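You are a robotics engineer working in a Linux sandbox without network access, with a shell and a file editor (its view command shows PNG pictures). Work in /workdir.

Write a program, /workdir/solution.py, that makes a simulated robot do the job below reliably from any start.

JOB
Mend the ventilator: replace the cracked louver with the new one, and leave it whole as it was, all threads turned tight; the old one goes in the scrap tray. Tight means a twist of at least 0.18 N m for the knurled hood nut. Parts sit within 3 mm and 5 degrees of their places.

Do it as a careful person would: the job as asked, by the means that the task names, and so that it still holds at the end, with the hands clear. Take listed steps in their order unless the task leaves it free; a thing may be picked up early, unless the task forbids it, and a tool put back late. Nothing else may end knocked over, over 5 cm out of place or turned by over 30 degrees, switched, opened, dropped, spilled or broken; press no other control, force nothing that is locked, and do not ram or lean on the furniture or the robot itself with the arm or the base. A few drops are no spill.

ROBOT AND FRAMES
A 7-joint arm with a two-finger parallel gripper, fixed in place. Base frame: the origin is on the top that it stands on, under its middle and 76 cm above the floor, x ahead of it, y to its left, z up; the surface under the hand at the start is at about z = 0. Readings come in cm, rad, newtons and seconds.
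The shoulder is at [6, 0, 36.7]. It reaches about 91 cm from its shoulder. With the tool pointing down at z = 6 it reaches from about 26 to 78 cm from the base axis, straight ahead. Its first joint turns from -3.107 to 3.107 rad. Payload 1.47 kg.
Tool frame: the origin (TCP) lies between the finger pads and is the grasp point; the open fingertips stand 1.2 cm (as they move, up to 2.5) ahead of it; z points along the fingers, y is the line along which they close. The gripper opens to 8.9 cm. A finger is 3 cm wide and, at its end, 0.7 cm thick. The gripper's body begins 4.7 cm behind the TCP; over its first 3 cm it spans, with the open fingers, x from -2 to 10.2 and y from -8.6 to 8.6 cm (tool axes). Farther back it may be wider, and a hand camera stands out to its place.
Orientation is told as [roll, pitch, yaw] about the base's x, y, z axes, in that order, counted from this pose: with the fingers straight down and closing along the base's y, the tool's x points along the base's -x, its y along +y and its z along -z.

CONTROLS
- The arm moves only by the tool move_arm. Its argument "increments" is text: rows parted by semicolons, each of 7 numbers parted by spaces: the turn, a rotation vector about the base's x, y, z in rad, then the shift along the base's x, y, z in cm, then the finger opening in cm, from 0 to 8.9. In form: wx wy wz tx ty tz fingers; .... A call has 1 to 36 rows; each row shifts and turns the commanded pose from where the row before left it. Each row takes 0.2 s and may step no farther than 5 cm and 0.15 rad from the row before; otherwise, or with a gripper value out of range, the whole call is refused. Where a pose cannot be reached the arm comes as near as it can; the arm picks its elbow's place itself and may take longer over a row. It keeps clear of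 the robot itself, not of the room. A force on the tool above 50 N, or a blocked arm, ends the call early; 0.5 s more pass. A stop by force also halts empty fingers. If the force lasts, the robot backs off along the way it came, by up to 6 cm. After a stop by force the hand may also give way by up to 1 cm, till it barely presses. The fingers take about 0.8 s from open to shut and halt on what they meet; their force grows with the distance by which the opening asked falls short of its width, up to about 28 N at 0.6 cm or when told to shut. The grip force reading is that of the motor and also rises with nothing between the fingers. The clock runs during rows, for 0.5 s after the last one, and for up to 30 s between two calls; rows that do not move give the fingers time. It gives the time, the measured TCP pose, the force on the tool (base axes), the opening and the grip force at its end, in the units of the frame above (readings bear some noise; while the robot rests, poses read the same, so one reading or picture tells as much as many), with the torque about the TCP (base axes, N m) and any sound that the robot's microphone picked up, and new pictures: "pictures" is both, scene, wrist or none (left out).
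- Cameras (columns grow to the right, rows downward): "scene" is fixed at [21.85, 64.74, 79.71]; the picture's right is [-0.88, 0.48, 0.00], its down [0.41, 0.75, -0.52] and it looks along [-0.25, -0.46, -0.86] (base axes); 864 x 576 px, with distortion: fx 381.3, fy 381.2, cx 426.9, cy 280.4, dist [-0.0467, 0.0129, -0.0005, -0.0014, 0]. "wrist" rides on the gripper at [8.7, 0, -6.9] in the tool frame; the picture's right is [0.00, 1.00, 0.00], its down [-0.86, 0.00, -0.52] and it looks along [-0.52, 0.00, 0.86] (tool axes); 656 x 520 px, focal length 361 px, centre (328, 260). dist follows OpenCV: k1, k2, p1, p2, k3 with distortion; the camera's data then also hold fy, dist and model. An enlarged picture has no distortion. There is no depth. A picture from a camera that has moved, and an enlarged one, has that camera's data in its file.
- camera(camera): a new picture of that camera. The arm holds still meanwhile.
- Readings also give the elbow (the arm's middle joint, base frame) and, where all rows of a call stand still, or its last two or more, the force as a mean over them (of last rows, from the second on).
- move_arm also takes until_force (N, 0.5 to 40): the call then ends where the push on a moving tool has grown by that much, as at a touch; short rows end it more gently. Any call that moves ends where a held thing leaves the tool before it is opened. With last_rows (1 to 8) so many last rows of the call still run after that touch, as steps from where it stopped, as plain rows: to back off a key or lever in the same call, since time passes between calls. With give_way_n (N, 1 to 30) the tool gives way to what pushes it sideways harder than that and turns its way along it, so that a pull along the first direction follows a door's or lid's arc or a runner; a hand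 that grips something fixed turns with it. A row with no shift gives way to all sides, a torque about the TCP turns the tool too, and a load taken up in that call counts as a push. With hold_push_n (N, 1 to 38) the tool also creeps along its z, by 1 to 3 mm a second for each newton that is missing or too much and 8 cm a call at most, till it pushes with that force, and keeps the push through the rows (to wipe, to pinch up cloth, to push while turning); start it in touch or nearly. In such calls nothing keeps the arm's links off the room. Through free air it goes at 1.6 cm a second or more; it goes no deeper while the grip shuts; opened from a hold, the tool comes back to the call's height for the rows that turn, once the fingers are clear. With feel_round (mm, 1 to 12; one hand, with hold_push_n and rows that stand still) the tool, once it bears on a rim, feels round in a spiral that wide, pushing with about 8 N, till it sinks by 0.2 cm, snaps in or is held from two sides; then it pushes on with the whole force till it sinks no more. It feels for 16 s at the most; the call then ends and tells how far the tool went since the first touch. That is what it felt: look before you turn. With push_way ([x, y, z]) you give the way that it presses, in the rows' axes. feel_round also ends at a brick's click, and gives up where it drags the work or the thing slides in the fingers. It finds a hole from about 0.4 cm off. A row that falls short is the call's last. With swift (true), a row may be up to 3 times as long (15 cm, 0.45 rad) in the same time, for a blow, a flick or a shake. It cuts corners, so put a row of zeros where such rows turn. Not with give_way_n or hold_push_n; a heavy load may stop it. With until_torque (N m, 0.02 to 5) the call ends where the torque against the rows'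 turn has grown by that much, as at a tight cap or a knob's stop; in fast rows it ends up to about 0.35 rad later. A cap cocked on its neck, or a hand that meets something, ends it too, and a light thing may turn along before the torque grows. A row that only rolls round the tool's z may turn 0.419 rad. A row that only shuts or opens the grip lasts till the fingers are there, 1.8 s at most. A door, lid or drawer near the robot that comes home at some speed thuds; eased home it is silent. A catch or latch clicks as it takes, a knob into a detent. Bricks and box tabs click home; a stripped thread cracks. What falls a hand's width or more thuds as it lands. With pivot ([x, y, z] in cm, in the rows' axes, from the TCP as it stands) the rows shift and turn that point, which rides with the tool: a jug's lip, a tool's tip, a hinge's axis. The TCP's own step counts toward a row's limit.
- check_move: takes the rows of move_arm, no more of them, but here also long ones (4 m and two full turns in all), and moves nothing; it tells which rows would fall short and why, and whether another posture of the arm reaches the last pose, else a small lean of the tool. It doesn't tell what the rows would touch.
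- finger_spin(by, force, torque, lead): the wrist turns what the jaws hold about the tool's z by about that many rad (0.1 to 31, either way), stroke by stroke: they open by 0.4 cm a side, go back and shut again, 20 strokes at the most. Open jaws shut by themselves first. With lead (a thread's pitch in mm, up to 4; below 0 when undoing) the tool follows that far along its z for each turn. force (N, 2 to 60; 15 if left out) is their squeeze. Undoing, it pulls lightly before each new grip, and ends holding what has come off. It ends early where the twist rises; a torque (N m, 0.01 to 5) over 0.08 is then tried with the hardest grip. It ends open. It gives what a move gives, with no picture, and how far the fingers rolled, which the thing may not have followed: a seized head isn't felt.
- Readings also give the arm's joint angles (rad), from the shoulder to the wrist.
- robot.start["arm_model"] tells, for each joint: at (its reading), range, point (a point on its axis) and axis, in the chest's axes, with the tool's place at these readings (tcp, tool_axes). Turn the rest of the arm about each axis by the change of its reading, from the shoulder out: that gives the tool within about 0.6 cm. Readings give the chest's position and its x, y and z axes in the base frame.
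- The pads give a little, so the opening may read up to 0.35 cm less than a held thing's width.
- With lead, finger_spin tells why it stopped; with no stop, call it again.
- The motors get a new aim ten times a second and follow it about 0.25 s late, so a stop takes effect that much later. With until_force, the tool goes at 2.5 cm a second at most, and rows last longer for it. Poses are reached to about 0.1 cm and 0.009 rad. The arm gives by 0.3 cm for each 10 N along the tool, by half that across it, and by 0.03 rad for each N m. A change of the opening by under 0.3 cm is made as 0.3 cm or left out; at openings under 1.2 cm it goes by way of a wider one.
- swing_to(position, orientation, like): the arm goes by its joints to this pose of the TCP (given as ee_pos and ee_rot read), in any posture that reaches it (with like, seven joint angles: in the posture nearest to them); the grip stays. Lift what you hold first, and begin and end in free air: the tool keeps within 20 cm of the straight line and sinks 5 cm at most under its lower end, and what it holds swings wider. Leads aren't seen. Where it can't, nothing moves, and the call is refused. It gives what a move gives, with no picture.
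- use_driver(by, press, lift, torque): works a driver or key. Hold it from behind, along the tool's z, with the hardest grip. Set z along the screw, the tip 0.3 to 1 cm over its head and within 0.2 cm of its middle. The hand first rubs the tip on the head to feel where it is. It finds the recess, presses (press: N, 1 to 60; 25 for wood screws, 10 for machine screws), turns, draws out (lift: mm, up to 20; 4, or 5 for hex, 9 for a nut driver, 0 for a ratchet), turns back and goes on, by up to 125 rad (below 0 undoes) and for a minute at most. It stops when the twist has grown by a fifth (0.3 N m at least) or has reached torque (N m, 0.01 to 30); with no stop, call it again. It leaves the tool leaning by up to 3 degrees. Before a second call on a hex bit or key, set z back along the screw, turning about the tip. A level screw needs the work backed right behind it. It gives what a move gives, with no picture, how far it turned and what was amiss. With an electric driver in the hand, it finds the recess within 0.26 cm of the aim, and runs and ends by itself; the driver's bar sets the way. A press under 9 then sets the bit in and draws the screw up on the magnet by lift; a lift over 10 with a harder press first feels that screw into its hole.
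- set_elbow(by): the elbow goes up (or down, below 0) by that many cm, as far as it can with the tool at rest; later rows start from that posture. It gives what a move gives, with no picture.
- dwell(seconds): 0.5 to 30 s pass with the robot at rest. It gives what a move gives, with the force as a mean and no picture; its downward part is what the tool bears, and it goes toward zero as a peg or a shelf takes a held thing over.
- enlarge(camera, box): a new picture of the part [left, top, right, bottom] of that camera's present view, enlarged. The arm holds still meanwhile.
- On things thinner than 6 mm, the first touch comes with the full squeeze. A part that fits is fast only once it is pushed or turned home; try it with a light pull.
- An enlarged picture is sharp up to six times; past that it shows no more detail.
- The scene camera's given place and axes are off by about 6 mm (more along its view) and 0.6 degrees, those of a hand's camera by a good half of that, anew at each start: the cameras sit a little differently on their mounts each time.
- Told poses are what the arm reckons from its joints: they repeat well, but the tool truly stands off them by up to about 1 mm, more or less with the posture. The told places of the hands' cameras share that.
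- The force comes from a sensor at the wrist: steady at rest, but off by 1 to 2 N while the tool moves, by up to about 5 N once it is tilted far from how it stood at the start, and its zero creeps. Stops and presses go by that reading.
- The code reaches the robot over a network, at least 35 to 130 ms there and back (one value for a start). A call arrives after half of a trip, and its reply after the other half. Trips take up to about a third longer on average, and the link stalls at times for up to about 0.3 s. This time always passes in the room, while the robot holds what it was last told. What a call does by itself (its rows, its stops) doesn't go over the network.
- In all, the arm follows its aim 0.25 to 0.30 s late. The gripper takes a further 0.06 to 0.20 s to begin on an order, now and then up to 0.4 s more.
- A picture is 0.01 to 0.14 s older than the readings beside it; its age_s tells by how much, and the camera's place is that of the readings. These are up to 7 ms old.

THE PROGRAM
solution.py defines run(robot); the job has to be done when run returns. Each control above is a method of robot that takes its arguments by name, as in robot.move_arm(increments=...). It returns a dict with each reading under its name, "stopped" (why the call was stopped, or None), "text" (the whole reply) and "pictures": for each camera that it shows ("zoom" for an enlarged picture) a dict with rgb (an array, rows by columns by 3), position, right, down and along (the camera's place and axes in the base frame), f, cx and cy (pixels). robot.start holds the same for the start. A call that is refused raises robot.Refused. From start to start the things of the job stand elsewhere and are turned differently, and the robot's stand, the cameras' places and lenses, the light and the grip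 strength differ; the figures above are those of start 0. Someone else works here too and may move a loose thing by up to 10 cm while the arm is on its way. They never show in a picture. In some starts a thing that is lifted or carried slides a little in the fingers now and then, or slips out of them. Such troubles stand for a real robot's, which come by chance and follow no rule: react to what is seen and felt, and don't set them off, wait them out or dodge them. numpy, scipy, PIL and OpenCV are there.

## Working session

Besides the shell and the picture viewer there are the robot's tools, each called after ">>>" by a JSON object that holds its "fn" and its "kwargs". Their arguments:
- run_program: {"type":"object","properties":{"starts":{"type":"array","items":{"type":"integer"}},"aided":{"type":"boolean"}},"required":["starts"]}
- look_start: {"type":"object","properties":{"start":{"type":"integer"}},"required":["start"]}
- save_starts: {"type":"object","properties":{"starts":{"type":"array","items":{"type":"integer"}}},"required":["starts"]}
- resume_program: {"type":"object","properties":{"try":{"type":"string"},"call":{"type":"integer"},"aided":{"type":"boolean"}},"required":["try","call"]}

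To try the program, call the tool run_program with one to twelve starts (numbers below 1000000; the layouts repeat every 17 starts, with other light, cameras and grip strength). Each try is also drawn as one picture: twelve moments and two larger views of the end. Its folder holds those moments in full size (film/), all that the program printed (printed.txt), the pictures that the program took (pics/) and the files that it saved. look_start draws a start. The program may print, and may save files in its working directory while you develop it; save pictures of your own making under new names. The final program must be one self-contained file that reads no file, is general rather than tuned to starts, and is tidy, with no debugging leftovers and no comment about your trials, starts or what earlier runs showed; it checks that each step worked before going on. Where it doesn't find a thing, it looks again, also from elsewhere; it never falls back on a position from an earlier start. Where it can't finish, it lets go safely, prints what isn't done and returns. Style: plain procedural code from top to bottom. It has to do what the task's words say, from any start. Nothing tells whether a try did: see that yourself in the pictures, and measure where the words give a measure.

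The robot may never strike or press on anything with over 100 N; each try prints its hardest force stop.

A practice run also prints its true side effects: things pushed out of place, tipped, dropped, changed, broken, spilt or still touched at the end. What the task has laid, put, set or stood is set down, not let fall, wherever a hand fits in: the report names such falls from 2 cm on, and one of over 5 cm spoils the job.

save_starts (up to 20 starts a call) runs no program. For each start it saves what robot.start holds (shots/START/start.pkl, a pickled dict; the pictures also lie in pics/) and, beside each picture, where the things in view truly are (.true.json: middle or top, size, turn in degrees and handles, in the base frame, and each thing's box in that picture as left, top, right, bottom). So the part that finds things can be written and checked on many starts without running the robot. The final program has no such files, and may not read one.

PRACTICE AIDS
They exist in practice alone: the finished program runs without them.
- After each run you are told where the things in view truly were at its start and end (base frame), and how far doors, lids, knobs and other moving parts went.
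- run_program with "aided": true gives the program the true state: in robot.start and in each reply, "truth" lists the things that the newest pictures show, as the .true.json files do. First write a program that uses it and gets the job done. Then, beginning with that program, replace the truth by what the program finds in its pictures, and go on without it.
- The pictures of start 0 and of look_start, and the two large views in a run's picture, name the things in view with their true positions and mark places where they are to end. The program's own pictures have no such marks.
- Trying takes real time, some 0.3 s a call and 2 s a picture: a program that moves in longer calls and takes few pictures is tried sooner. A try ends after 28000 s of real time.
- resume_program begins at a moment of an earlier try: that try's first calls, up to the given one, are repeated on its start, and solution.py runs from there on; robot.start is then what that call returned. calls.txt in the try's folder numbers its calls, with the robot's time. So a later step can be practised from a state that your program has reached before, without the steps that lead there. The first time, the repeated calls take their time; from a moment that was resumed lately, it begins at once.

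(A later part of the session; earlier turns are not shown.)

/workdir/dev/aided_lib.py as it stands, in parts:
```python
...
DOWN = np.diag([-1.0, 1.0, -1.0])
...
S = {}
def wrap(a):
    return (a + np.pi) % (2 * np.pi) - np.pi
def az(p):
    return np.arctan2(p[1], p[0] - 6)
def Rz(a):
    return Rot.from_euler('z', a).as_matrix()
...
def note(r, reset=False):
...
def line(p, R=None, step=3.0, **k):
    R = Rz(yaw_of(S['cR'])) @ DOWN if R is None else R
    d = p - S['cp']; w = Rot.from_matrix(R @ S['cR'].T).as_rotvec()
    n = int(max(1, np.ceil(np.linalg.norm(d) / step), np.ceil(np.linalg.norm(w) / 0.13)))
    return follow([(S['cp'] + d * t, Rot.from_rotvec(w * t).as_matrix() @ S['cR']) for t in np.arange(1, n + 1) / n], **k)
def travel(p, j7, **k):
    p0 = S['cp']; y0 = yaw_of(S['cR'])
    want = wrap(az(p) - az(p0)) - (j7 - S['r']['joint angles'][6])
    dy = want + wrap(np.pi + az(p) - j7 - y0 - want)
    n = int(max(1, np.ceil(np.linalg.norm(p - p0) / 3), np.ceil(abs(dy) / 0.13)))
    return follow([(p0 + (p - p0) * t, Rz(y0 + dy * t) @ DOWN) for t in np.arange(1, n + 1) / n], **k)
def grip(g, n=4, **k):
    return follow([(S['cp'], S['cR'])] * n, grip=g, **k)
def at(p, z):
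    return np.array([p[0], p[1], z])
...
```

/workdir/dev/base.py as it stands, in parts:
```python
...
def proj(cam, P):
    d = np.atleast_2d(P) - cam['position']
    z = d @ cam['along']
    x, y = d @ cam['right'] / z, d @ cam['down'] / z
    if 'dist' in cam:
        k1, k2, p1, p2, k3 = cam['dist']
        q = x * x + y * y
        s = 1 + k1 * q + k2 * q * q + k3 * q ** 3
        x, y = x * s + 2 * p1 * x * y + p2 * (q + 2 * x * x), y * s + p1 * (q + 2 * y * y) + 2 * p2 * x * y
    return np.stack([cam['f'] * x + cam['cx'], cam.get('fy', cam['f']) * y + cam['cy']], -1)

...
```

>>> {"fn": "run_program", "kwargs": {"starts": [1,5,7,8,10,11,12,15], "aided": true}}

```text
start 1: the program ran to its end; ended at 19 s after 13 calls; force stops 0; side effects: none; picture: runs/008_start1/film.png
truly, at the start (base frame, cm): cover pole middle [33.8, -35.3, 9.9], turned 15.0 degrees; louver middle [57.0, -50.6, 1.7], turned 139.0 degrees; rain hood middle [33.8, -35.3, 16.9], turned 15.0 degrees; knurled hood nut middle [33.8, -35.3, 19.7], turned 15.0 degrees; scrap tray top [16.5, -41.0, 0.4], turned 0.0 degrees; scrap tray middle [16.5, -41.0, 1.4], turned 0.0 degrees
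truly, at the end (base frame, cm): cover pole middle [33.8, -35.3, 9.9], turned 15.0 degrees; louver middle [57.0, -50.6, 1.7], turned 139.0 degrees; rain hood middle [33.8, -35.3, 16.9], turned 15.0 degrees; knurled hood nut middle [33.8, -35.3, 19.7], turned 15.0 degrees; scrap tray top [16.5, -41.0, 0.4], turned 0.0 degrees; scrap tray middle [16.5, -41.0, 1.4], turned 0.0 degrees; blue canvas swatch middle [33.8, -1.5, 1.5], turned -90.0 degrees; grey canvas swatch middle [42.3, -1.5, 1.5], turned -90.0 degrees; teal canvas swatch middle [25.3, -1.5, 1.5], turned -90.0 degrees; swatch rest middle [29.5, -1.5, 0.7], turned -90.0 degrees; cover pole leaflet middle [71.3, -20.5, 13.3], turned 5.0 degrees; yellow canvas swatch middle [16.8, -1.5, 1.5], turned -90.0 degrees
[[0.05, -0.04, -0.02], [0.04, 0.0, -0.04], [0.03, -0.02, 0.01], [0.01, -0.02, -0.05], [-0.01, -0.02, -0.07], [0.01, -0.04, -0.03]]

start 5: the program ran to its end; ended at 20 s after 13 calls; force stops 0; side effects: none; picture: runs/008_start5/film.png
truly, at the start (base frame, cm): cover pole middle [41.7, 33.3, 9.9], turned 78.0 degrees; louver middle [53.2, 50.5, 1.7], turned 1.0 degrees; rain hood middle [41.7, 33.3, 16.9], turned 78.0 degrees; knurled hood nut middle [41.7, 33.3, 19.7], turned 78.0 degrees; cracked louver middle [41.7, 33.3, 14.2], turned 78.0 degrees; scrap tray top [51.0, 16.5, 0.4], turned 90.0 degrees; scrap tray middle [51.0, 16.5, 1.4], turned 90.0 degrees
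truly, at the end (base frame, cm): cover pole middle [41.7, 33.3, 9.9], turned 78.0 degrees; louver middle [53.2, 50.5, 1.7], turned 1.0 degrees; rain hood middle [41.7, 33.3, 16.9], turned 78.0 degrees; knurled hood nut middle [41.7, 33.3, 19.7], turned 78.0 degrees; cracked louver middle [41.7, 33.3, 14.2], turned 78.0 degrees; scrap tray top [51.0, 16.5, 0.4], turned 90.0 degrees; scrap tray middle [51.0, 16.5, 1.4], turned 90.0 degrees; blue canvas swatch middle [11.5, 33.8, 1.5], turned 0.0 degrees; teal canvas swatch middle [11.5, 25.3, 1.5], turned 0.0 degrees; swatch rest middle [11.5, 29.5, 0.7], turned 0.0 degrees; grey canvas swatch middle [11.5, 42.3, 1.5], turned 0.0 degrees; yellow canvas swatch middle [11.5, 16.8, 1.5], turned 0.0 degrees
[[-0.04, 0.03, 0.01], [0.02, 0.03, 0.02], [0.01, 0.03, 0.05], [0.05, -0.05, 0.03], [-0.01, -0.01, 0.04], [-0.03, 0.04, 0.06]]

start 7: the program ran to its end; ended at 20 s after 13 calls; force stops 0; side effects: none; picture: runs/008_start7/film.png
truly, at the start (base frame, cm): cover pole middle [54.5, -7.8, 9.9], turned 164.0 degrees; louver middle [59.2, -29.3, 1.7], turned -30.0 degrees; rain hood middle [54.5, -7.8, 16.9], turned 164.0 degrees; knurled hood nut middle [54.5, -7.8, 19.7], turned 164.0 degrees; scrap tray top [73.5, -19.0, 0.4], turned 180.0 degrees
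truly, at the end (base frame, cm): cover pole middle [54.5, -7.8, 9.9], turned 164.0 degrees; louver middle [59.2, -29.3, 1.7], turned -30.0 degrees; rain hood middle [54.5, -7.8, 16.9], turned 164.0 degrees; knurled hood nut middle [54.5, -7.8, 19.7], turned 164.0 degrees; scrap tray top [73.5, -19.0, 0.4], turned 180.0 degrees; scrap tray middle [73.5, -19.0, 1.4], turned 180.0 degrees
[[-0.07, 0.0, 0.0], [-0.07, 0.05, 0.01], [-0.06, -0.01, -0.01], [-0.07, -0.02, -0.04], [-0.05, 0.07, 0.02], [-0.01, 0.08, 0.01]]

start 8: the program ran to its end; ended at 18 s after 13 calls; force stops 0; side effects: none; picture: runs/008_start8/film.png
truly, at the start (base frame, cm): cover pole middle [9.3, 50.1, 9.9], turned -99.0 degrees; louver middle [22.7, 47.7, 1.7], turned -22.0 degrees; rain hood middle [9.3, 50.1, 16.9], turned -99.0 degrees; knurled hood nut middle [9.3, 50.1, 19.7], turned -99.0 degrees; scrap tray top [14.0, 68.5, 0.4], turned -90.0 degrees
truly, at the end (base frame, cm): cover pole middle [9.3, 50.1, 9.9], turned -99.0 degrees; louver middle [22.7, 47.7, 1.7], turned -22.0 degrees; rain hood middle [9.3, 50.1, 16.9], turned -99.0 degrees; knurled hood nut middle [9.3, 50.1, 19.7], turned -99.0 degrees; scrap tray top [14.0, 68.5, 0.4], turned -90.0 degrees; scrap tray middle [14.0, 68.5, 1.4], turned -90.0 degrees
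[[0.04, 0.02, 0.02], [0.04, 0.04, -0.06], [0.04, 0.03, -0.04], [-0.02, -0.01, 0.01], [0.0, 0.05, -0.05], [0.0, 0.02, -0.05]]

start 10: the program ran to its end; ended at 19 s after 13 calls; force stops 0; side effects: none; picture: runs/008_start10/film.png
truly, at the start (base frame, cm): cover pole middle [52.3, -17.8, 9.9], turned 179.0 degrees; louver middle [48.8, 10.4, 1.7], turned 41.0 degrees; rain hood middle [52.3, -17.8, 16.9], turned 179.0 degrees; knurled hood nut middle [52.3, -17.8, 19.7], turned 179.0 degrees; cracked louver middle [52.3, -17.8, 14.2], turned 179.0 degrees; scrap tray top [68.5, -14.0, 0.4], turned -180.0 degrees; cover pole leaflet middle [20.6, -27.2, 13.3], turned -166.0 degrees
truly, at the end (base frame, cm): cover pole middle [52.3, -17.8, 9.9], turned 179.0 degrees; louver middle [48.8, 10.4, 1.7], turned 41.0 degrees; rain hood middle [52.3, -17.8, 16.9], turned 179.0 degrees; knurled hood nut middle [52.3, -17.8, 19.7], turned 179.0 degrees; scrap tray top [68.5, -14.0, 0.4], turned -180.0 degrees; scrap tray middle [68.5, -14.0, 1.4], turned -180.0 degrees; cover pole leaflet middle [20.6, -27.2, 13.3], turned -166.0 degrees; blue canvas swatch middle [51.2, -53.5, 1.5], turned 90.0 degrees; teal canvas swatch middle [59.7, -53.5, 1.5], turned 90.0 degrees; swatch rest middle [55.5, -53.5, 0.7], turned 90.0 degrees; grey canvas swatch middle [42.7, -53.5, 1.5], turned 90.0 degrees
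[[0.02, 0.05, -0.04], [-0.01, 0.05, -0.04], [0.0, 0.03, 0.01], [0.01, 0.07, -0.04], [0.02, 0.07, 0.03], [-0.02, 0.1, -0.03]]

start 11: the program ran to its end; ended at 20 s after 13 calls; force stops 0; side effects: none; picture: runs/008_start11/film.png
truly, at the start (base frame, cm): cover pole middle [53.2, 16.3, 9.9], turned -120.0 degrees; louver middle [27.0, 21.9, 1.7], turned -7.0 degrees; rain hood middle [53.2, 16.3, 16.9], turned -120.0 degrees; knurled hood nut middle [53.2, 16.3, 19.7], turned -120.0 degrees; cracked louver middle [53.2, 16.3, 14.2], turned -120.0 degrees; scrap tray top [61.9, 35.0, 0.4], turned -135.0 degrees; cover pole leaflet middle [33.5, -21.3, 13.3], turned -121.0 degrees; grey canvas swatch middle [71.6, -11.2, 1.5], turned 135.0 degrees
truly, at the end (base frame, cm): cover pole middle [53.2, 16.3, 9.9], turned -120.0 degrees; louver middle [27.0, 21.9, 1.7], turned -7.0 degrees; rain hood middle [53.2, 16.3, 16.9], turned -120.0 degrees; knurled hood nut middle [53.2, 16.3, 19.7], turned -120.0 degrees; cracked louver middle [53.2, 16.3, 14.2], turned -120.0 degrees; scrap tray top [61.9, 35.0, 0.4], turned -135.0 degrees; scrap tray middle [61.9, 35.0, 1.4], turned -135.0 degrees; blue canvas swatch middle [77.6, -5.2, 1.5], turned 135.0 degrees; grey canvas swatch middle [71.6, -11.2, 1.5], turned 135.0 degrees; swatch rest middle [80.6, -2.1, 0.7], turned 135.0 degrees; teal canvas swatch middle [83.6, 0.8, 1.5], turned 135.0 degrees; yellow canvas swatch middle [89.6, 6.8, 1.5], turned 135.0 degrees
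[[0.03, 0.02, 0.01], [0.0, 0.05, -0.01], [-0.01, 0.01, -0.02], [0.05, -0.02, -0.03], [-0.02, 0.08, -0.05], [0.01, -0.01, 0.0]]

start 12: the program ran to its end; ended at 20 s after 13 calls; force stops 0; side effects: none; picture: runs/008_start12/film.png
truly, at the start (base frame, cm): cover pole middle [49.3, 21.9, 9.9], turned -120.0 degrees; louver middle [28.1, 21.6, 1.7], turned -66.0 degrees; rain hood middle [49.3, 21.9, 16.9], turned -120.0 degrees; knurled hood nut middle [49.3, 21.9, 19.7], turned -120.0 degrees; cracked louver middle [49.3, 21.9, 14.2], turned -120.0 degrees; scrap tray top [54.8, 42.1, 0.4], turned -135.0 degrees; scrap tray middle [54.8, 42.1, 1.4], turned -135.0 degrees
truly, at the end (base frame, cm): cover pole middle [49.3, 21.9, 9.9], turned -120.0 degrees; louver middle [28.1, 21.6, 1.7], turned -66.0 degrees; rain hood middle [49.3, 21.9, 16.9], turned -120.0 degrees; knurled hood nut middle [49.3, 21.9, 19.7], turned -120.0 degrees; cracked louver middle [49.3, 21.9, 14.2], turned -120.0 degrees; scrap tray top [54.8, 42.1, 0.4], turned -135.0 degrees; scrap tray middle [54.8, 42.1, 1.4], turned -135.0 degrees; blue canvas swatch middle [70.5, 1.9, 1.5], turned 135.0 degrees; grey canvas swatch middle [64.5, -4.1, 1.5], turned 135.0 degrees; swatch rest middle [73.5, 4.9, 0.7], turned 135.0 degrees; teal canvas swatch middle [76.5, 7.9, 1.5], turned 135.0 degrees; yellow canvas swatch middle [82.5, 13.9, 1.5], turned 135.0 degrees; cover pole leaflet middle [27.1, -13.5, 13.3], turned -146.0 degrees
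[[-0.07, -0.03, -0.07], [-0.02, -0.04, 0.04], [0.02, -0.06, 0.01], [-0.01, -0.03, 0.04], [-0.05, -0.06, -0.01], [-0.02, -0.04, 0.01]]

start 15: the program ran to its end; ended at 20 s after 13 calls; force stops 0; side effects: none; picture: runs/008_start15/film.png
truly, at the start (base frame, cm): cover pole middle [41.6, 33.2, 9.9], turned -136.0 degrees; louver middle [23.2, 38.4, 1.7], turned 145.0 degrees; rain hood middle [41.6, 33.2, 16.9], turned -136.0 degrees; knurled hood nut middle [41.6, 33.2, 19.7], turned -136.0 degrees; cracked louver middle [41.6, 33.2, 14.2], turned -136.0 degrees; scrap tray top [58.3, 45.6, 0.4], turned -135.0 degrees; cover pole leaflet middle [36.4, -0.7, 13.3], turned -130.0 degrees
truly, at the end (base frame, cm): cover pole middle [41.6, 33.2, 9.9], turned -136.0 degrees; louver middle [23.2, 38.4, 1.7], turned 145.0 degrees; rain hood middle [41.6, 33.2, 16.9], turned -136.0 degrees; knurled hood nut middle [41.6, 33.2, 19.7], turned -136.0 degrees; cracked louver middle [41.6, 33.2, 14.2], turned -136.0 degrees; scrap tray top [58.3, 45.6, 0.4], turned -135.0 degrees; scrap tray middle [58.3, 45.6, 1.4], turned -135.0 degrees; cover pole leaflet middle [36.4, -0.7, 13.3], turned -130.0 degrees
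[[-0.05, -0.02, -0.05], [-0.03, -0.07, -0.04], [-0.04, -0.03, 0.03], [0.04, -0.09, 0.02], [-0.04, -0.07, -0.04], [-0.1, 0.01, -0.01]]
```

```bash
cd /workdir; cat dev/aided_lib.py > solution.py; cat >> solution.py <<'EOF'
def run(robot):
    S['robot'] = robot; S['g'] = 8.9; S['v'] = 1
    note(robot.start, True)
    c = np.array([54.5, -7.8, 0]); L = np.array([59.2, -29.3, 0])
    yaw = -0.6
    u = np.array([np.cos(yaw), np.sin(yaw), 0])
    yaw = np.pi / 2 + 0.25; u = np.array([np.cos(yaw), np.sin(yaw), 0])
    yaw = 2.6; u = np.array([np.cos(yaw), np.sin(yaw), 0])
    yaw = -np.pi / 2; u = np.array([np.cos(yaw), np.sin(yaw), 0])
    def view(target, camz, dist, elev):
        R = Rz(yaw) @ Rot.from_euler('y', -(1.027 - elev)).as_matrix() @ DOWN
        camp = at(target - dist * u, camz)
        line(camp - R @ np.array([8.7, 0, -6.9]), R); grip(8.9, 1)
    travel(at(c - 14 * u, 38), wrap(np.pi + az(c - 14 * u) - yaw))
    view(c, 30, 24, 0.3)
    view(c, 17.5, 24, 0.0); robot.enlarge(camera='wrist', box=[243, 190, 413, 325])
    view(c, 13.5, 24, 0.0); robot.enlarge(camera='wrist', box=[223, 200, 433, 366])
    robot.enlarge(camera='wrist', box=[208, 0, 448, 190])
    view(c, 30, 24, 0.3); line(at(S['cp'], 38))
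    yaw = np.pi / 2 + 0.0; u = np.array([np.cos(yaw), np.sin(yaw), 0])
    yaw = 0.9; u = np.array([np.cos(yaw), np.sin(yaw), 0])
    travel(at(L - 14 * u, 30), wrap(np.pi + az(L - 14 * u) - yaw))
    view(L, 7, 20, 0.27); robot.enlarge(camera='wrist', box=[263, 210, 393, 313])
EOF
```

```text
(no output)
```

>>> {"fn": "run_program", "kwargs": {"starts": [7], "aided": true}}

```text
start 7: the program ran to its end; ended at 26 s after 17 calls; force stops 0; side effects: none; picture: runs/009_start7/film.png
truly, at the start (base frame, cm): cover pole middle [54.5, -7.8, 9.9], turned 164.0 degrees; louver middle [59.2, -29.3, 1.7], turned -30.0 degrees; rain hood middle [54.5, -7.8, 16.9], turned 164.0 degrees; knurled hood nut middle [54.5, -7.8, 19.7], turned 164.0 degrees; scrap tray top [73.5, -19.0, 0.4], turned 180.0 degrees
truly, at the end (base frame, cm): cover pole middle [54.5, -7.8, 9.9], turned 164.0 degrees; louver middle [59.2, -29.3, 1.7], turned -30.0 degrees; rain hood middle [54.5, -7.8, 16.9], turned 164.0 degrees; knurled hood nut middle [54.5, -7.8, 19.7], turned 164.0 degrees; scrap tray top [73.5, -19.0, 0.4], turned 180.0 degrees; blue canvas swatch middle [56.2, -58.5, 1.5], turned 90.0 degrees; grey canvas swatch middle [47.7, -58.5, 1.5], turned 90.0 degrees; swatch rest middle [60.5, -58.5, 0.7], turned 90.0 degrees; teal canvas swatch middle [64.7, -58.5, 1.5], turned 90.0 degrees; scrap tray middle [73.5, -19.0, 1.4], turned 180.0 degrees; yellow canvas swatch middle [73.2, -58.5, 1.5], turned 90.0 degrees; cover pole leaflet middle [16.1, -36.4, 13.6], turned 178.0 degrees; brass binding nut middle [47.5, -77.5, 0.7], turned 90.0 degrees; swatch book cover middle [55.5, -81.0, 1.5], turned 90.0 degrees; swatch rest middle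 [55.5, -81.0, 0.7], turned 90.0 degrees
mv 4.0 [54.42, 6.23, 38.05] [-0.002, 0.002, -1.569] F [0.0, 0.2, 0.0] T [-0.03, 0.01, -0.01] op 8.88 0.0  []
mv 5.8 [54.42, 5.06, 30.68] [-0.002, -0.726, -1.572] F [0.1, 0.1, 0.3] T [0.01, -0.01, 0.01] op 8.88 0.1  []
mv 6.6 [54.4, 5.09, 30.66] [-0.002, -0.724, -1.571] F [0.1, 0.1, 0.3] T [0.02, 0.01, 0.0] op 8.88 0.1  []
mv 8.0 [54.4, 5.7, 21.38] [0.0, -1.03, -1.574] F [0.2, 0.1, 0.1] T [0.0, 0.01, -0.01] op 8.88 0.1  []
mv 9.6 [54.42, 5.78, 21.29] [-0.004, -1.028, -1.571] F [0.1, -0.1, 0.1] T [0.01, 0.01, 0.0] op 8.88 0.0  []
mv 10.7 [54.41, 5.78, 17.34] [-0.001, -1.03, -1.571] F [-0.1, -0.2, 0.3] T [0.06, -0.01, 0.03] op 8.88 0.1  []
mv 11.5 [54.4, 5.76, 17.32] [-0.001, -1.028, -1.571] F [0.0, -0.3, 0.1] T [0.04, 0.0, 0.01] op 8.88 0.0  []
mv 13.2 [54.41, 5.11, 30.61] [-0.003, -0.724, -1.569] F [0.0, 0.2, 0.1] T [-0.01, 0.0, 0.01] op 8.88 0.0  []
mv 14.0 [54.43, 5.06, 30.58] [-0.003, -0.726, -1.571] F [0.0, 0.0, 0.3] T [0.03, 0.0, 0.0] op 8.88 0.1  []
mv 15.9 [54.45, 4.99, 38.04] [0.005, 0.004, -1.571] F [0.3, 0.7, 0.2] T [-0.1, 0.06, 0.0] op 8.88 0.1  []
mv 22.6 [50.49, -40.3, 29.86] [0.004, 0.002, 0.899] F [0.2, 0.0, 0.0] T [-0.01, 0.03, 0.01] op 8.88 0.1  []
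mv 25.1 [54.37, -37.63, 10.43] [-0.06, -0.729, 0.947] F [0.4, 0.7, -0.1] T [-0.05, 0.03, -0.03] op 8.88 0.0 stopped in row 8: the arm was blocked (forearm on something  []
mv 25.9 [54.38, -37.62, 10.43] [-0.061, -0.73, 0.948] F [0.3, 0.7, -0.3] T [-0.04, 0.01, -0.04] op 8.88 0.2  []
```

```bash
cd /workdir; cat > dev/util.py <<'EOF'
import json, cv2, numpy as np, glob, os
def load(path):
    j = json.load(open(path.replace('.png', '.json')))
    c = {k: (np.array(v, float) if isinstance(v, list) else v) for k, v in j.items()}
    c['rgb'] = cv2.imread(path)[..., ::-1].copy()
    return c
def truth(s, name):
    for c in ['scene', 'wrist']:
        for t in json.load(open(f'/workdir/shots/{s % 17}/pics/000_{c}.true.json'))['things']:
            if t['name'] == name: return t
EOF
cat > /tmp/prof.py <<'EOF'
import sys; sys.path.insert(0,'/workdir/dev')
from util import *; from base import proj
fs=sorted(glob.glob('/workdir/runs/009_start7/pics/*zoom.png')); out=[]
for f,c,(z0,z1),rr in zip(fs,[(54.5,-7.8)]*3+[(59.2,-29.3)],[(13.5,21.5),(11,20),(-3,7),(-1,5)],[5,6.5,8,3.5]):
    cam=load(f); c=np.array([*c,0]); v=cam['right']*[1,1,0]; v/=np.linalg.norm(v)
    W=960; s=W/(2*rr); H=int((z1-z0)*s)
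    r,z=np.meshgrid(np.arange(W)/s-rr, z1-np.arange(H)/s)
    uv=proj(cam,(c+r[...,None]*v+z[...,None]*[0,0,1]).reshape(-1,3)).reshape(H,W,2).astype(np.float32)
    im=cv2.remap(((cam['rgb'][...,::-1]/255.)**0.7*255).astype(np.uint8),uv[...,0],uv[...,1],cv2.INTER_CUBIC)
    for zz in np.arange(np.ceil(z0),z1,1): cv2.line(im,(0,int((z1-zz)*s)),(W,int((z1-zz)*s)),(0,255,0),1); cv2.putText(im,str(zz),(0,int((z1-zz)*s)),0,.5,(0,0,255),1)
    for q in np.arange(-int(rr),rr,1): cv2.line(im,(int((q+rr)*s),0),(int((q+rr)*s),H),(0,255,0),1); cv2.putText(im,str(q),(int((q+rr)*s),12),0,.5,(0,0,255),1)
    out.append(np.vstack([im,np.zeros((830,W,3),np.uint8)])[:830 if len(out)%2 else 830])
cv2.imwrite('/tmp/a.jpg',np.vstack([np.hstack(out[:2])[:780],np.hstack(out[2:])]))
EOF
python3 /tmp/prof.py
```

```text
(no output)
```

View /tmp/a.jpg

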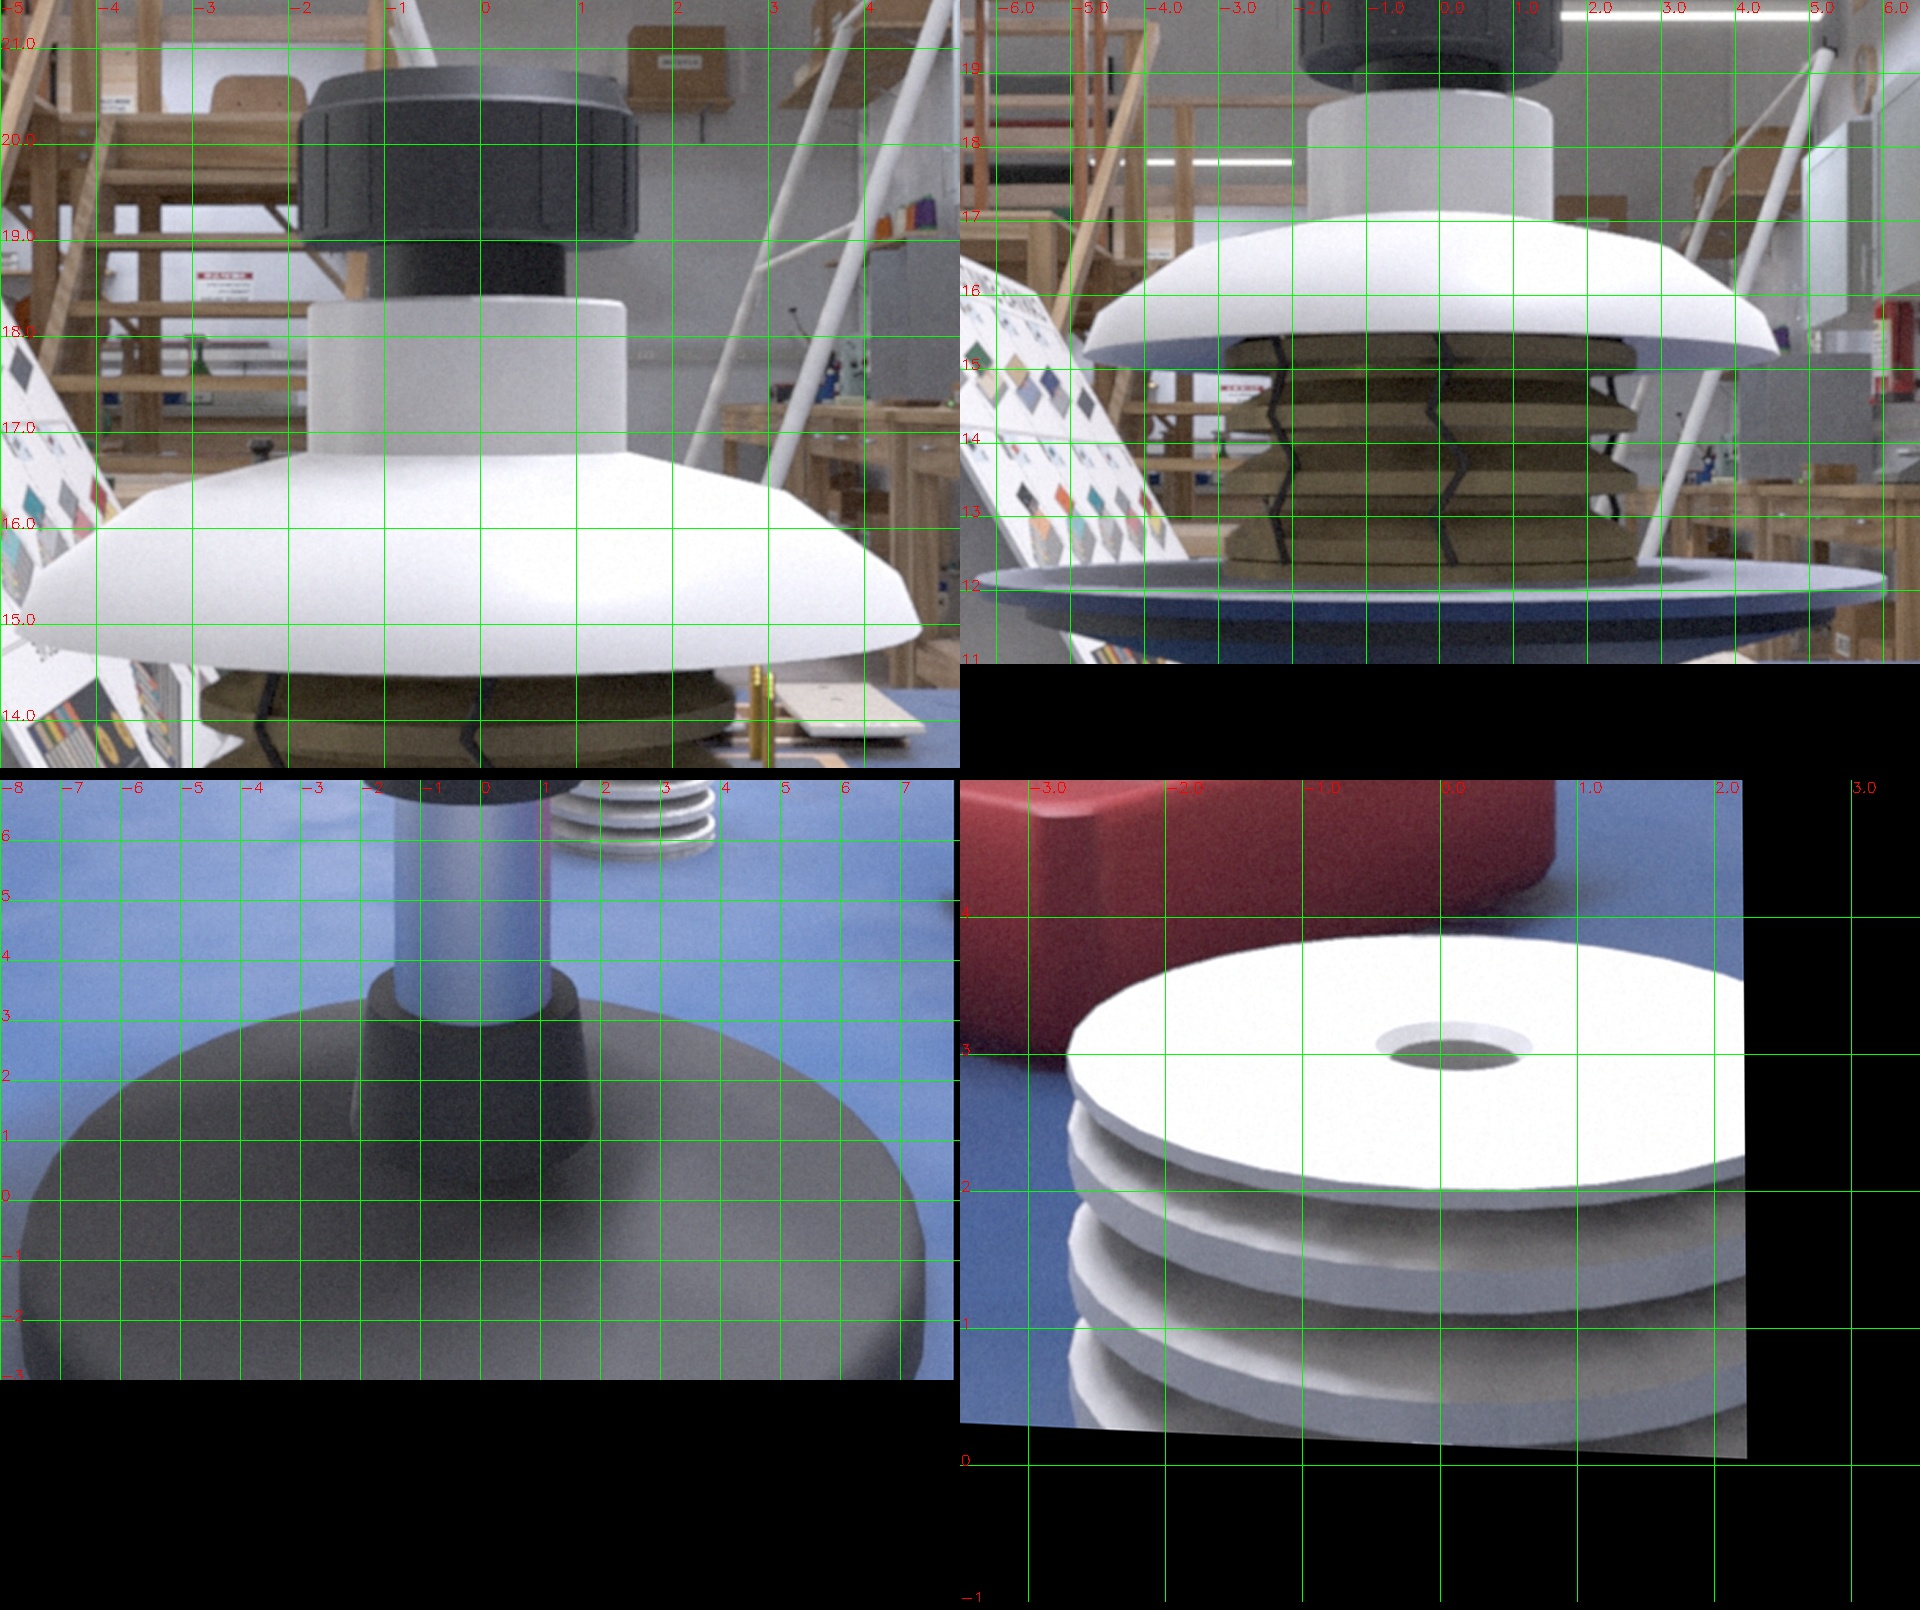

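```bash
cd /workdir; mkdir -p src; cat > src/a_head.py <<'EOF'
"""Mend the ventilator: nut and hood off, cracked louver into the scrap tray, new louver on,
hood on, nut on and tight.  Lengths are in cm, angles in rad, all in the base frame."""
import cv2
import numpy as np
from scipy import ndimage
from scipy.optimize import least_squares
from scipy.spatial.transform import Rotation

UP = np.array([0.0, 0.0, 1.0])
DOWN = np.diag([-1.0, 1.0, -1.0])       # the tool's axes at yaw 0
SHOULDER = np.array([6.0, 0.0, 36.7])

# The parts are solids of revolution.  "shape" is the (radius, height) profile from the foot up,
# "creases" are circles that show as edges inside the outline, "width" is what the fingers grip
# and "grip" is the height of the TCP over the part's foot when they do.
LOUVER = dict(shape=[(0, 0), (2.7, 0), (2.7, 3.4), (0, 3.4)],
              creases=[(2.7, 3.4), (0.52, 3.36), (2.7, 0), (0.52, 0.04)],
              width=5.4, grip=2.95, seat=12.5)
PARTS = {
    'pole': dict(shape=[(0, 0), (7, 0), (7, 0.9), (6.7, 1.2), (2, 1.2), (1.7, 3.5), (1.3, 3.5),
                        (1.3, 11.5), (5.4, 11.5), (5.4, 12.25), (6, 12.25), (6, 12.5), (0.4, 12.5),
                        (0.4, 19.6), (0.3, 19.7), (0, 19.7)],
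                 creases=[], colour='black'),
    'new louver': dict(LOUVER, colour='white'),
    'cracked louver': dict(LOUVER, colour='ochre'),
    'hood': dict(shape=[(0, 0), (4.5, 0), (4.32, 0.55), (3.2, 1.4), (1.6, 1.8), (1.6, 3.2), (0, 3.2)],
                 creases=[(1.6, 3.2), (0.52, 3.16)], colour='white', width=3.2, grip=4.4, seat=15.3),
    'nut': dict(shape=[(0, 0), (1, 0), (1, 0.6), (1.68, 0.6), (1.68, 2), (1.5, 2.35), (0, 2.35)],
                creases=[(1.5, 2.35)], colour='black', width=3.35, grip=2.8, seat=18.5),
}
ROD_TOP = 19.7

S = {}                                  # what the program knows while it runs


# ---------------------------------------------------------------- geometry

def wrap(angle):
    return (angle + np.pi) % (2 * np.pi) - np.pi


def unit(v):
    return v / (np.linalg.norm(v, axis=-1, keepdims=True) + 1e-12)


def at(p, z):
    return np.array([p[0], p[1], z], float)


def apart(p, q):
    return float(np.hypot(p[0] - q[0], p[1] - q[1]))


def heading(angle):
    return np.array([np.cos(angle), np.sin(angle), 0.0])


def bearing(p, origin=SHOULDER):
    return np.arctan2(p[1] - origin[1], p[0] - origin[0])


def turn_by(vector):
    return Rotation.from_rotvec(vector).as_matrix()


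def turn_between(a, b):
    return Rotation.from_matrix(b @ a.T).as_rotvec()


def upright(yaw):
    return turn_by(UP * yaw) @ DOWN


def yaw_of(axes):
    return np.arctan2(-axes[0, 1], axes[1, 1])


def frame(axis):
    """Axes whose z is the given direction."""
    x = unit(np.cross([0.0, 1.0, 0.0] if abs(axis[1]) < 0.7 else [1.0, 0.0, 0.0], axis))
    return np.column_stack([x, np.cross(axis, x), axis])


def lean(axis):
    return float(np.arccos(np.clip(axis[2], -1, 1)))


def height(name):
    return PARTS[name]['shape'][-1][1]


def radius(name):
    return max(r for r, _ in PARTS[name]['shape'])


def tip_reach(opening):
    """How far the fingertips stand ahead of the TCP."""
    return np.sqrt(5.5 ** 2 - (opening / 2 - 0.9) ** 2) - 3.0


def inside(points, solid, margin=0.0):
    """Which points lie in a solid, given as (name, foot, axis), grown by the margin."""
    name, foot, axis = solid
    r, z = np.array(PARTS[name]['shape'][1:-1], float).T
    d = points - foot
    h = d @ axis
    across = np.sqrt(np.maximum((d * d).sum(-1) - h * h, 0))
    z = z + 1e-6 * np.arange(len(z))
    limit = np.max([np.interp(h + s, z, r) for s in np.linspace(-1, 1, 5) * max(margin, 0)], 0)
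    return (h > -margin) & (h < z[-1] + margin) & (across < limit + margin)


EOF
cat > src/b_vision.py <<'EOF'
# ---------------------------------------------------------------- pictures

def make_view(picture, wrist, reading):
    """A picture with its camera, its colour maps and the hand as it stood."""
    rgb = cv2.GaussianBlur(np.asarray(picture['rgb'], np.float32), (0, 0), 0.8)
    red, green, blue = cv2.split(cv2.GaussianBlur(rgb, (0, 0), 0.8))
    blueness = (blue - red) / (blue + red + 20)
    warmth = (red - green) / (red + green + 20)
    value = np.maximum(np.maximum(red, green), blue)

    def ramp(x, low, high):
        return np.clip((x - low) / (high - low), 0, 1)

    grey = ramp(np.abs(blueness), 0.2, 0.1)
    colours = {
        'table': ramp(blueness, 0.12, 0.22) * ramp(warmth, 0.0, -0.02) * ramp(blue - red, 14, 26),
        'white': ramp(np.abs(blueness), 0.14, 0.05) * ramp(value, 90, 190),
        'black': np.maximum(grey, ramp(value, 50, 30)) * ramp(value, 150, 100),
        'red': ramp(warmth, 0.1, 0.2) * ramp(green - blue, 30, 15),
        'ochre': ramp((green - blue) / (green + blue + 20), 0.04, 0.12) * ramp(warmth, 0.22, 0.16),
    }
    return dict(rgb=rgb, colours=colours, wrist=wrist, position=np.array(picture['position'], float),
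                axes=np.column_stack([picture[k] for k in ('right', 'down', 'along')]).astype(float),
                f=np.array([picture['f'], picture.get('fy', picture['f'])], float),
                centre=np.array([picture['cx'], picture['cy']], float), dist=picture.get('dist'),
                tcp=np.array(reading['ee_pos'], float), opening=reading['opening'],
                tool=Rotation.from_euler('xyz', reading['ee_rot']).as_matrix() @ DOWN)


def eye(view, mount=None):
    """Place and axes of the camera, with the hand camera's mount error taken out."""
    if not view['wrist']:
        return view['position'], view['axes']
    mount = S['mount'] if mount is None else mount
    return view['position'] + view['axes'] @ mount[:3], view['axes'] @ turn_by(mount[3:])


def project(view, points, mount=None):
    position, axes = eye(view, mount)
    d = (points - position) @ axes
    xy = d[..., :2] / np.maximum(d[..., 2:], 1e-3)
    xy = np.clip(xy, -3, 3)
    if view['dist'] is not None:
        k1, k2, p1, p2, k3 = view['dist']
        x, y = xy[..., 0], xy[..., 1]
        q = np.minimum(x * x + y * y, 2.5)
        s = 1 + q * (k1 + q * (k2 + q * k3))
        xy = np.stack([x * s + 2 * p1 * x * y + p2 * (q + 2 * x * x),
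                       y * s + 2 * p2 * x * y + p1 * (q + 2 * y * y)], -1)
    return xy * view['f'] + view['centre'] - 0.5


def sample(image, pixels):
    shape = pixels.shape[:-1]
    flat = pixels.reshape(-1, 2).astype(np.float32)
    flat = np.concatenate([flat, np.zeros((-len(flat) % 1024, 2), np.float32)]).reshape(-1, 1024, 2)
    values = cv2.remap(image, flat[..., 0], flat[..., 1], cv2.INTER_LINEAR)
    return values.reshape(-1, *image.shape[2:])[:int(np.prod(shape))].reshape(shape + image.shape[2:])


def in_picture(view, pixels, border=2):
    size = np.array(view['rgb'].shape[1::-1])
    return np.all((pixels > border) & (pixels < size - 1 - border), -1)


def in_fingers(view, points):
    x, y, z = np.moveaxis((points - view['tcp']) @ view['tool'], -1, 0)
    back = tip_reach(view['opening']) + 0.15 - z
    out = np.abs(y) - view['opening'] / 2
    return (back > 0) & (back < 8) & (np.abs(x) < 1.7) & (out > -0.08) \
        & (out < 0.95 + np.clip(back - 0.8, 0, 3.5))


def visible(view, points, solids):
    """Which points the camera sees past the solids and the fingers."""
    position = eye(view)[0]
    way = unit(position - points)[:, None]
    seen = in_picture(view, project(view, points), 4)
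    for solid in solids:
        middle = solid[1] + solid[2] * height(solid[0]) / 2
        size = np.hypot(radius(solid[0]), height(solid[0]) / 2)
        steps = ((middle - points) * way[:, 0]).sum(-1)[:, None] + np.arange(-size, size, 0.2)
        hits = inside(points[:, None] + way * steps[..., None], solid, -0.04)
        seen &= ~(hits & (steps > 0.15)).any(1)
    if view['wrist']:
        steps = np.arange(4, 16, 0.2)[:, None]
        near = np.linalg.norm(position - points, axis=1)[:, None] > steps.T
        seen &= ~(in_fingers(view, position - way * steps) & near).any(1)
    return seen


def edges_of(view, solid, others):
    """Visible edge points of a solid in its own axes, with their normals in the picture
    and a flag for those on the outline."""
    name, foot, axis = solid
    axes = frame(axis)
    camera = (eye(view)[0] - foot) @ axes
    shape = np.array(PARTS[name]['shape'], float)
    slopes = np.diff(shape, axis=0)
    normals = unit(np.column_stack([slopes[:, 1], -slopes[:, 0]]))
    points, tangents, outline = [], [], []

    def circle(r, z):
        a = np.linspace(0, 2 * np.pi, int(24 + 12 * r), endpoint=False)
        out = np.column_stack([np.cos(a), np.sin(a), 0 * a])
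        return out, out * r + UP * z

    def facing(normal, out, p):
        return ((out * normal[0] + UP * normal[1]) * (camera - p)).sum(1) > 0

    def add(p, tangent, flag):
        points.append(p)
        tangents.append(tangent)
        outline.append(np.full(len(p), flag))

    for i in range(1, len(shape) - 1):
        if slopes[i - 1, 0] * slopes[i, 1] > slopes[i - 1, 1] * slopes[i, 0]:
            out, p = circle(*shape[i])
            before, after = facing(normals[i - 1], out, p), facing(normals[i], out, p)
            add(p[before != after], np.cross(UP, out[before != after]), True)
            if tuple(shape[i]) in PARTS[name]['creases']:
                add(p[before & after], np.cross(UP, out[before & after]), False)
    for r, z in PARTS[name]['creases']:
        if r < 1 and (camera[2] - z) * (z - height(name) / 2) > 0:
            out, p = circle(r, z)
            add(p, np.cross(UP, out), False)
    for (r, z), slope, normal in zip(shape, slopes, normals):
        cosine = (r - (camera[2] - z) * normal[1] / max(normal[0], 1e-6)) / np.hypot(*camera[:2])
        if abs(cosine) < 1 and slope[1] > 0.5:
            for side in (-1, 1):
                out = heading(np.arctan2(camera[1], camera[0]) + side * np.arccos(cosine))
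                along = out * slope[0] + UP * slope[1]
                t = np.linspace(0.1, 0.9, int(2 + 2.5 * slope[1]))[:, None]
                add(out * r + UP * z + t * along, unit(along) + 0 * t, True)
    points, tangents, outline = map(np.concatenate, (points, tangents, outline))
    world = foot + points @ axes.T
    keep = visible(view, world, [solid] + others)
    world = world[keep]
    step = unit(project(view, world + 0.01 * tangents[keep] @ axes.T) - project(view, world))
    return points[keep], step[:, ::-1] * [1, -1], outline[keep]


def contrast(view, pixels, normals, offsets):
    """Strength of the colour step across each edge point, at offsets along its normal."""
    line = pixels[:, None] + normals[:, None] * offsets[:, None]
    step = sample(view['rgb'], line + normals[:, None]) - sample(view['rgb'], line - normals[:, None])
    return np.linalg.norm(step, axis=-1) * in_picture(view, line)


def nearest_edges(view, pixels, normals, reach):
    """Offset of the picture's edge from each point, and how far it can be trusted."""
    offsets = np.linspace(-reach - 1, reach + 1, 41)
    strength = contrast(view, pixels, normals, offsets)
    peaks = (strength[:, 1:-1] >= strength[:, :-2]) & (strength[:, 1:-1] > strength[:, 2:])
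    merit = peaks * np.sqrt(strength[:, 1:-1]) * np.exp(-(offsets[1:-1] / (reach + 1)) ** 2)
    best = merit.argmax(1) + 1
    rows = np.arange(len(best))
    left, peak, right = (strength[rows, best + k] for k in (-1, 0, 1))
    shift = np.clip(0.5 * (left - right) / np.minimum(left + right - 2 * peak, -1e-6), -1, 1)
    trust = peaks[rows, best - 1] * np.clip((peak - 4) / 16, 0, 1)
    return offsets[best] + shift * (offsets[1] - offsets[0]), trust


def fit(views, model, start, spread, reaches, others=(), calibrate=False):
    """Fits model(numbers, view), a list of solids, to the edges in the views.  With calibrate the
    last six numbers are the camera's mount error.  Gives the numbers and the share of the edges
    that were found in place."""
    start, spread = np.array(start, float), np.array(spread, float)
    numbers = start.copy()

    def pixels_of(x, view, k, points):
        _, foot, axis = model(x, view)[k]
        return project(view, foot + points @ frame(axis).T, x[-6:] if calibrate else None)

    def errors(x):
        return [((pixels_of(x, view, k, points) - target) * normals).sum(1)
                for view, k, points, normals, target, _ in matches]

    def residuals(x):
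        return np.concatenate([e * m[-1] for e, m in zip(errors(x), matches)] + [(x - start) / spread])

    for reach in reaches:
        matches = []
        for view in views:
            solids = model(numbers, view)
            for k, solid in enumerate(solids):
                points, normals, _ = edges_of(view, solid, solids[:k] + solids[k + 1:] + list(others))
                if len(points):
                    pixels = pixels_of(numbers, view, k, points)
                    offset, trust = nearest_edges(view, pixels, normals, reach)
                    matches.append((view, k, points, normals, pixels + normals * offset[:, None], trust))
        if sum(len(m[2]) for m in matches) < 15:
            return numbers, 0.0
        numbers = least_squares(residuals, numbers, loss='cauchy', f_scale=max(0.6, reach / 4),
                                x_scale=spread, max_nfev=8).x
        if calibrate:
            S['mount'] = numbers[-6:]
    found = np.concatenate([(np.abs(e) < 0.4 * reaches[-1] + 0.3) * m[-1]
                            for e, m in zip(errors(numbers), matches)])
    return numbers, float(found.mean())


def best_shift(views, solids, span, others=()):
    """The level shift of the solids, up to span, that lays their edges best on the pictures'."""
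    line = np.linspace(-span, span, 2 * int(span / 0.15) + 1)
    shifts = np.stack(np.meshgrid(line, line, [0.0]), -1).reshape(-1, 3)
    score = np.zeros(len(shifts))
    for view in views:
        for k, solid in enumerate(solids):
            points, normals, _ = edges_of(view, solid, solids[:k] + solids[k + 1:] + list(others))
            if len(points) > 1:
                world = solid[1] + points[::2] @ frame(solid[2]).T
                pixels = project(view, world + shifts[:, None])
                across = 1.5 * normals[::2]
                step = sample(view['rgb'], pixels + across) - sample(view['rgb'], pixels - across)
                step = np.linalg.norm(step, axis=-1) * in_picture(view, pixels)
                score += (step / (step + 30)).sum(1)
    return shifts[score.argmax()]


def stack(centre, names):
    """The pole at centre with the named parts on it."""
    return [('pole', at(centre, 0), UP)] + [(n, at(centre, PARTS[n]['seat']), UP) for n in names]


EOF
cat >> dev/util.py <<'EOF'
from scipy.spatial.transform import Rotation
def lib(*parts):
    g = {}
    for p in sorted(glob.glob('/workdir/src/*.py')):
        if not parts or os.path.basename(p)[0] in parts: exec(compile(open(p).read(), p, 'exec'), g)
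    g['S']['mount'] = np.zeros(6)
    return g
RC = np.array([[0, 1, 0], [-0.8556, 0, -0.5177], [-0.5177, 0, 0.8556]]).T
def view(g, path, opening=8.88, wrist=None):
    c = load(path)
    wrist = ('dist' not in c and c['rgb'].shape[1] == 656) if wrist is None else wrist
    A = np.column_stack([c['right'], c['down'], c['along']]); R = A @ RC.T
    rd = dict(ee_pos=c['position'] - R @ [8.66, 0, -6.9], ee_rot=Rotation.from_matrix(R @ np.diag([-1., 1, -1])).as_euler('xyz'), opening=opening)
    return g['make_view'](c, wrist, rd)
def draw(g, v, solids, others=(), scale=2, crop=True):
    im = cv2.resize(v['rgb'][..., ::-1].astype(np.uint8), None, fx=scale, fy=scale, interpolation=cv2.INTER_CUBIC); allp = []
    for k, s in enumerate(solids):
        p, n, o = g['edges_of'](v, s, solids[:k] + solids[k + 1:] + list(others))
        px = g['project'](v, s[1] + p @ g['frame'](s[2]).T); allp += list(px)
        for q, f in zip(px, o): cv2.circle(im, tuple(np.round((q + .5) * scale - .5).astype(int)), 1, (0, 255, 0) if f else (0, 0, 255), -1)
    if crop and allp:
        a = np.array(allp) * scale; lo = np.maximum(a.min(0) - 25, 0).astype(int); hi = (a.max(0) + 25).astype(int)
        im = im[lo[1]:hi[1], lo[0]:hi[0]]
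    return im
def sheet(ims, path, cols=4, w=480, h=480):
    out = []
    for i in ims:
        s = min(w / i.shape[1], h / i.shape[0]); i = cv2.resize(i, None, fx=s, fy=s, interpolation=cv2.INTER_AREA if s < 1 else cv2.INTER_LINEAR)
        c = np.zeros((h, w, 3), np.uint8); c[:min(h, i.shape[0]), :min(w, i.shape[1])] = i[:h, :w]; out.append(c)
    while len(out) % cols: out.append(out[0] * 0)
    cv2.imwrite(path, np.vstack([np.hstack(out[i:i + cols]) for i in range(0, len(out), cols)]))
EOF
cat > /tmp/t1.py <<'EOF'
import sys,time; sys.path.insert(0,'/workdir/dev')
from util import *
g=lib('a','b'); globals().update({k:v for k,v in g.items() if k not in ('view',)})
np.set_printoptions(precision=3,suppress=True,linewidth=200)
ims=[]
for s in [1,5,7,8,10,11,12,15]:
    fs=sorted(glob.glob(f'/workdir/runs/008_start{s}/pics/*wrist.png'))[1:]
    vs=[view(g,f) for f in fs]; c=np.array(truth(s,'cover pole')['centre']); S['mount']=np.zeros(6)
    names=['cracked louver','hood','nut']; t=time.time()
    c0=c+[0.9,-1.1,0]; c0=c0+best_shift(vs[:4],stack(c0,names),2)
    x,q=fit(vs,lambda x,v:stack(x,names),[*c0[:2],0,0,0,0,0,0],[2,2,.3,.3,.3,.006,.006,.006],[10,6,3,2],calibrate=True)
    print(s,x[:2]-c[:2],x[2:5],np.degrees(x[5:]),round(q,2),round(time.time()-t,1))
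    print('    ',np.array([fit([v],lambda x,v:stack(x,names),x[:2],[1,1],[3,2])[0]-x[:2] for v in vs]).ravel())
    if s in (1,8,12,15): ims+=[draw(g,vs[0],stack(x,names),scale=3),draw(g,vs[4],stack(x,names),scale=3)]
sheet(ims,'/tmp/a.jpg',4,480,640)
EOF
python3 /tmp/t1.py
```

```text
1 [-0.137 -0.026] [ 0.347  0.005 -0.005] [ 0.13  -0.427 -0.064] 0.67 0.9
     [-0.016  0.011  0.02  -0.012 -0.    -0.019 -0.01  -0.004 -0.002  0.004  0.005  0.009]
5 [-0.062  0.079] [ 0.171 -0.218  0.073] [-0.132  0.262  0.045] 0.69 0.9
     [-0.018 -0.006  0.005 -0.008  0.006 -0.003 -0.016  0.01   0.015  0.01   0.006 -0.007]
7 [-0.034  0.034] [0.139 0.213 0.649] [-0.065 -0.104 -0.096] 0.67 0.9
     [ 0.006 -0.005  0.019 -0.003 -0.005 -0.013  0.008 -0.023 -0.001  0.02  -0.007  0.009]
8 [ 0.131 -0.002] [-0.025 -0.244  0.297] [-0.591 -0.015  0.015] 0.69 0.9
     [-0.004  0.02  -0.012 -0.012  0.001  0.004  0.007  0.007  0.008 -0.009 -0.001 -0.003]
10 [0.158 0.173] [0.095 0.118 0.237] [-0.34  -0.001 -0.111] 0.66 0.9
     [ 0.017  0.011  0.006 -0.001  0.028 -0.013  0.013  0.012 -0.024 -0.003 -0.008 -0.008]
11 [-0.017  0.072] [ 0.255 -0.157  0.141] [0.473 0.101 0.075] 0.68 0.9
     [-0.003  0.012  0.013  0.004  0.006 -0.005 -0.02  -0.014  0.003  0.    -0.003 -0.   ]
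12 [ 0.006 -0.069] [-0.1    0.028  0.238] [ 0.512 -0.367  0.095] 0.68 0.9
     [ 0.008 -0.007  0.017  0.016 -0.    -0.01   0.013 -0.01  -0.011  0.012 -0.007  0.005]
15 [-0.066  0.069] [-0.143  0.242  0.121] [ 0.059 -0.34   0.007] 0.7 0.9
     [ 0.021 -0.031 -0.005  0.009  0.028 -0.015 -0.036  0.02   0.001  0.006 -0.009  0.003]
```

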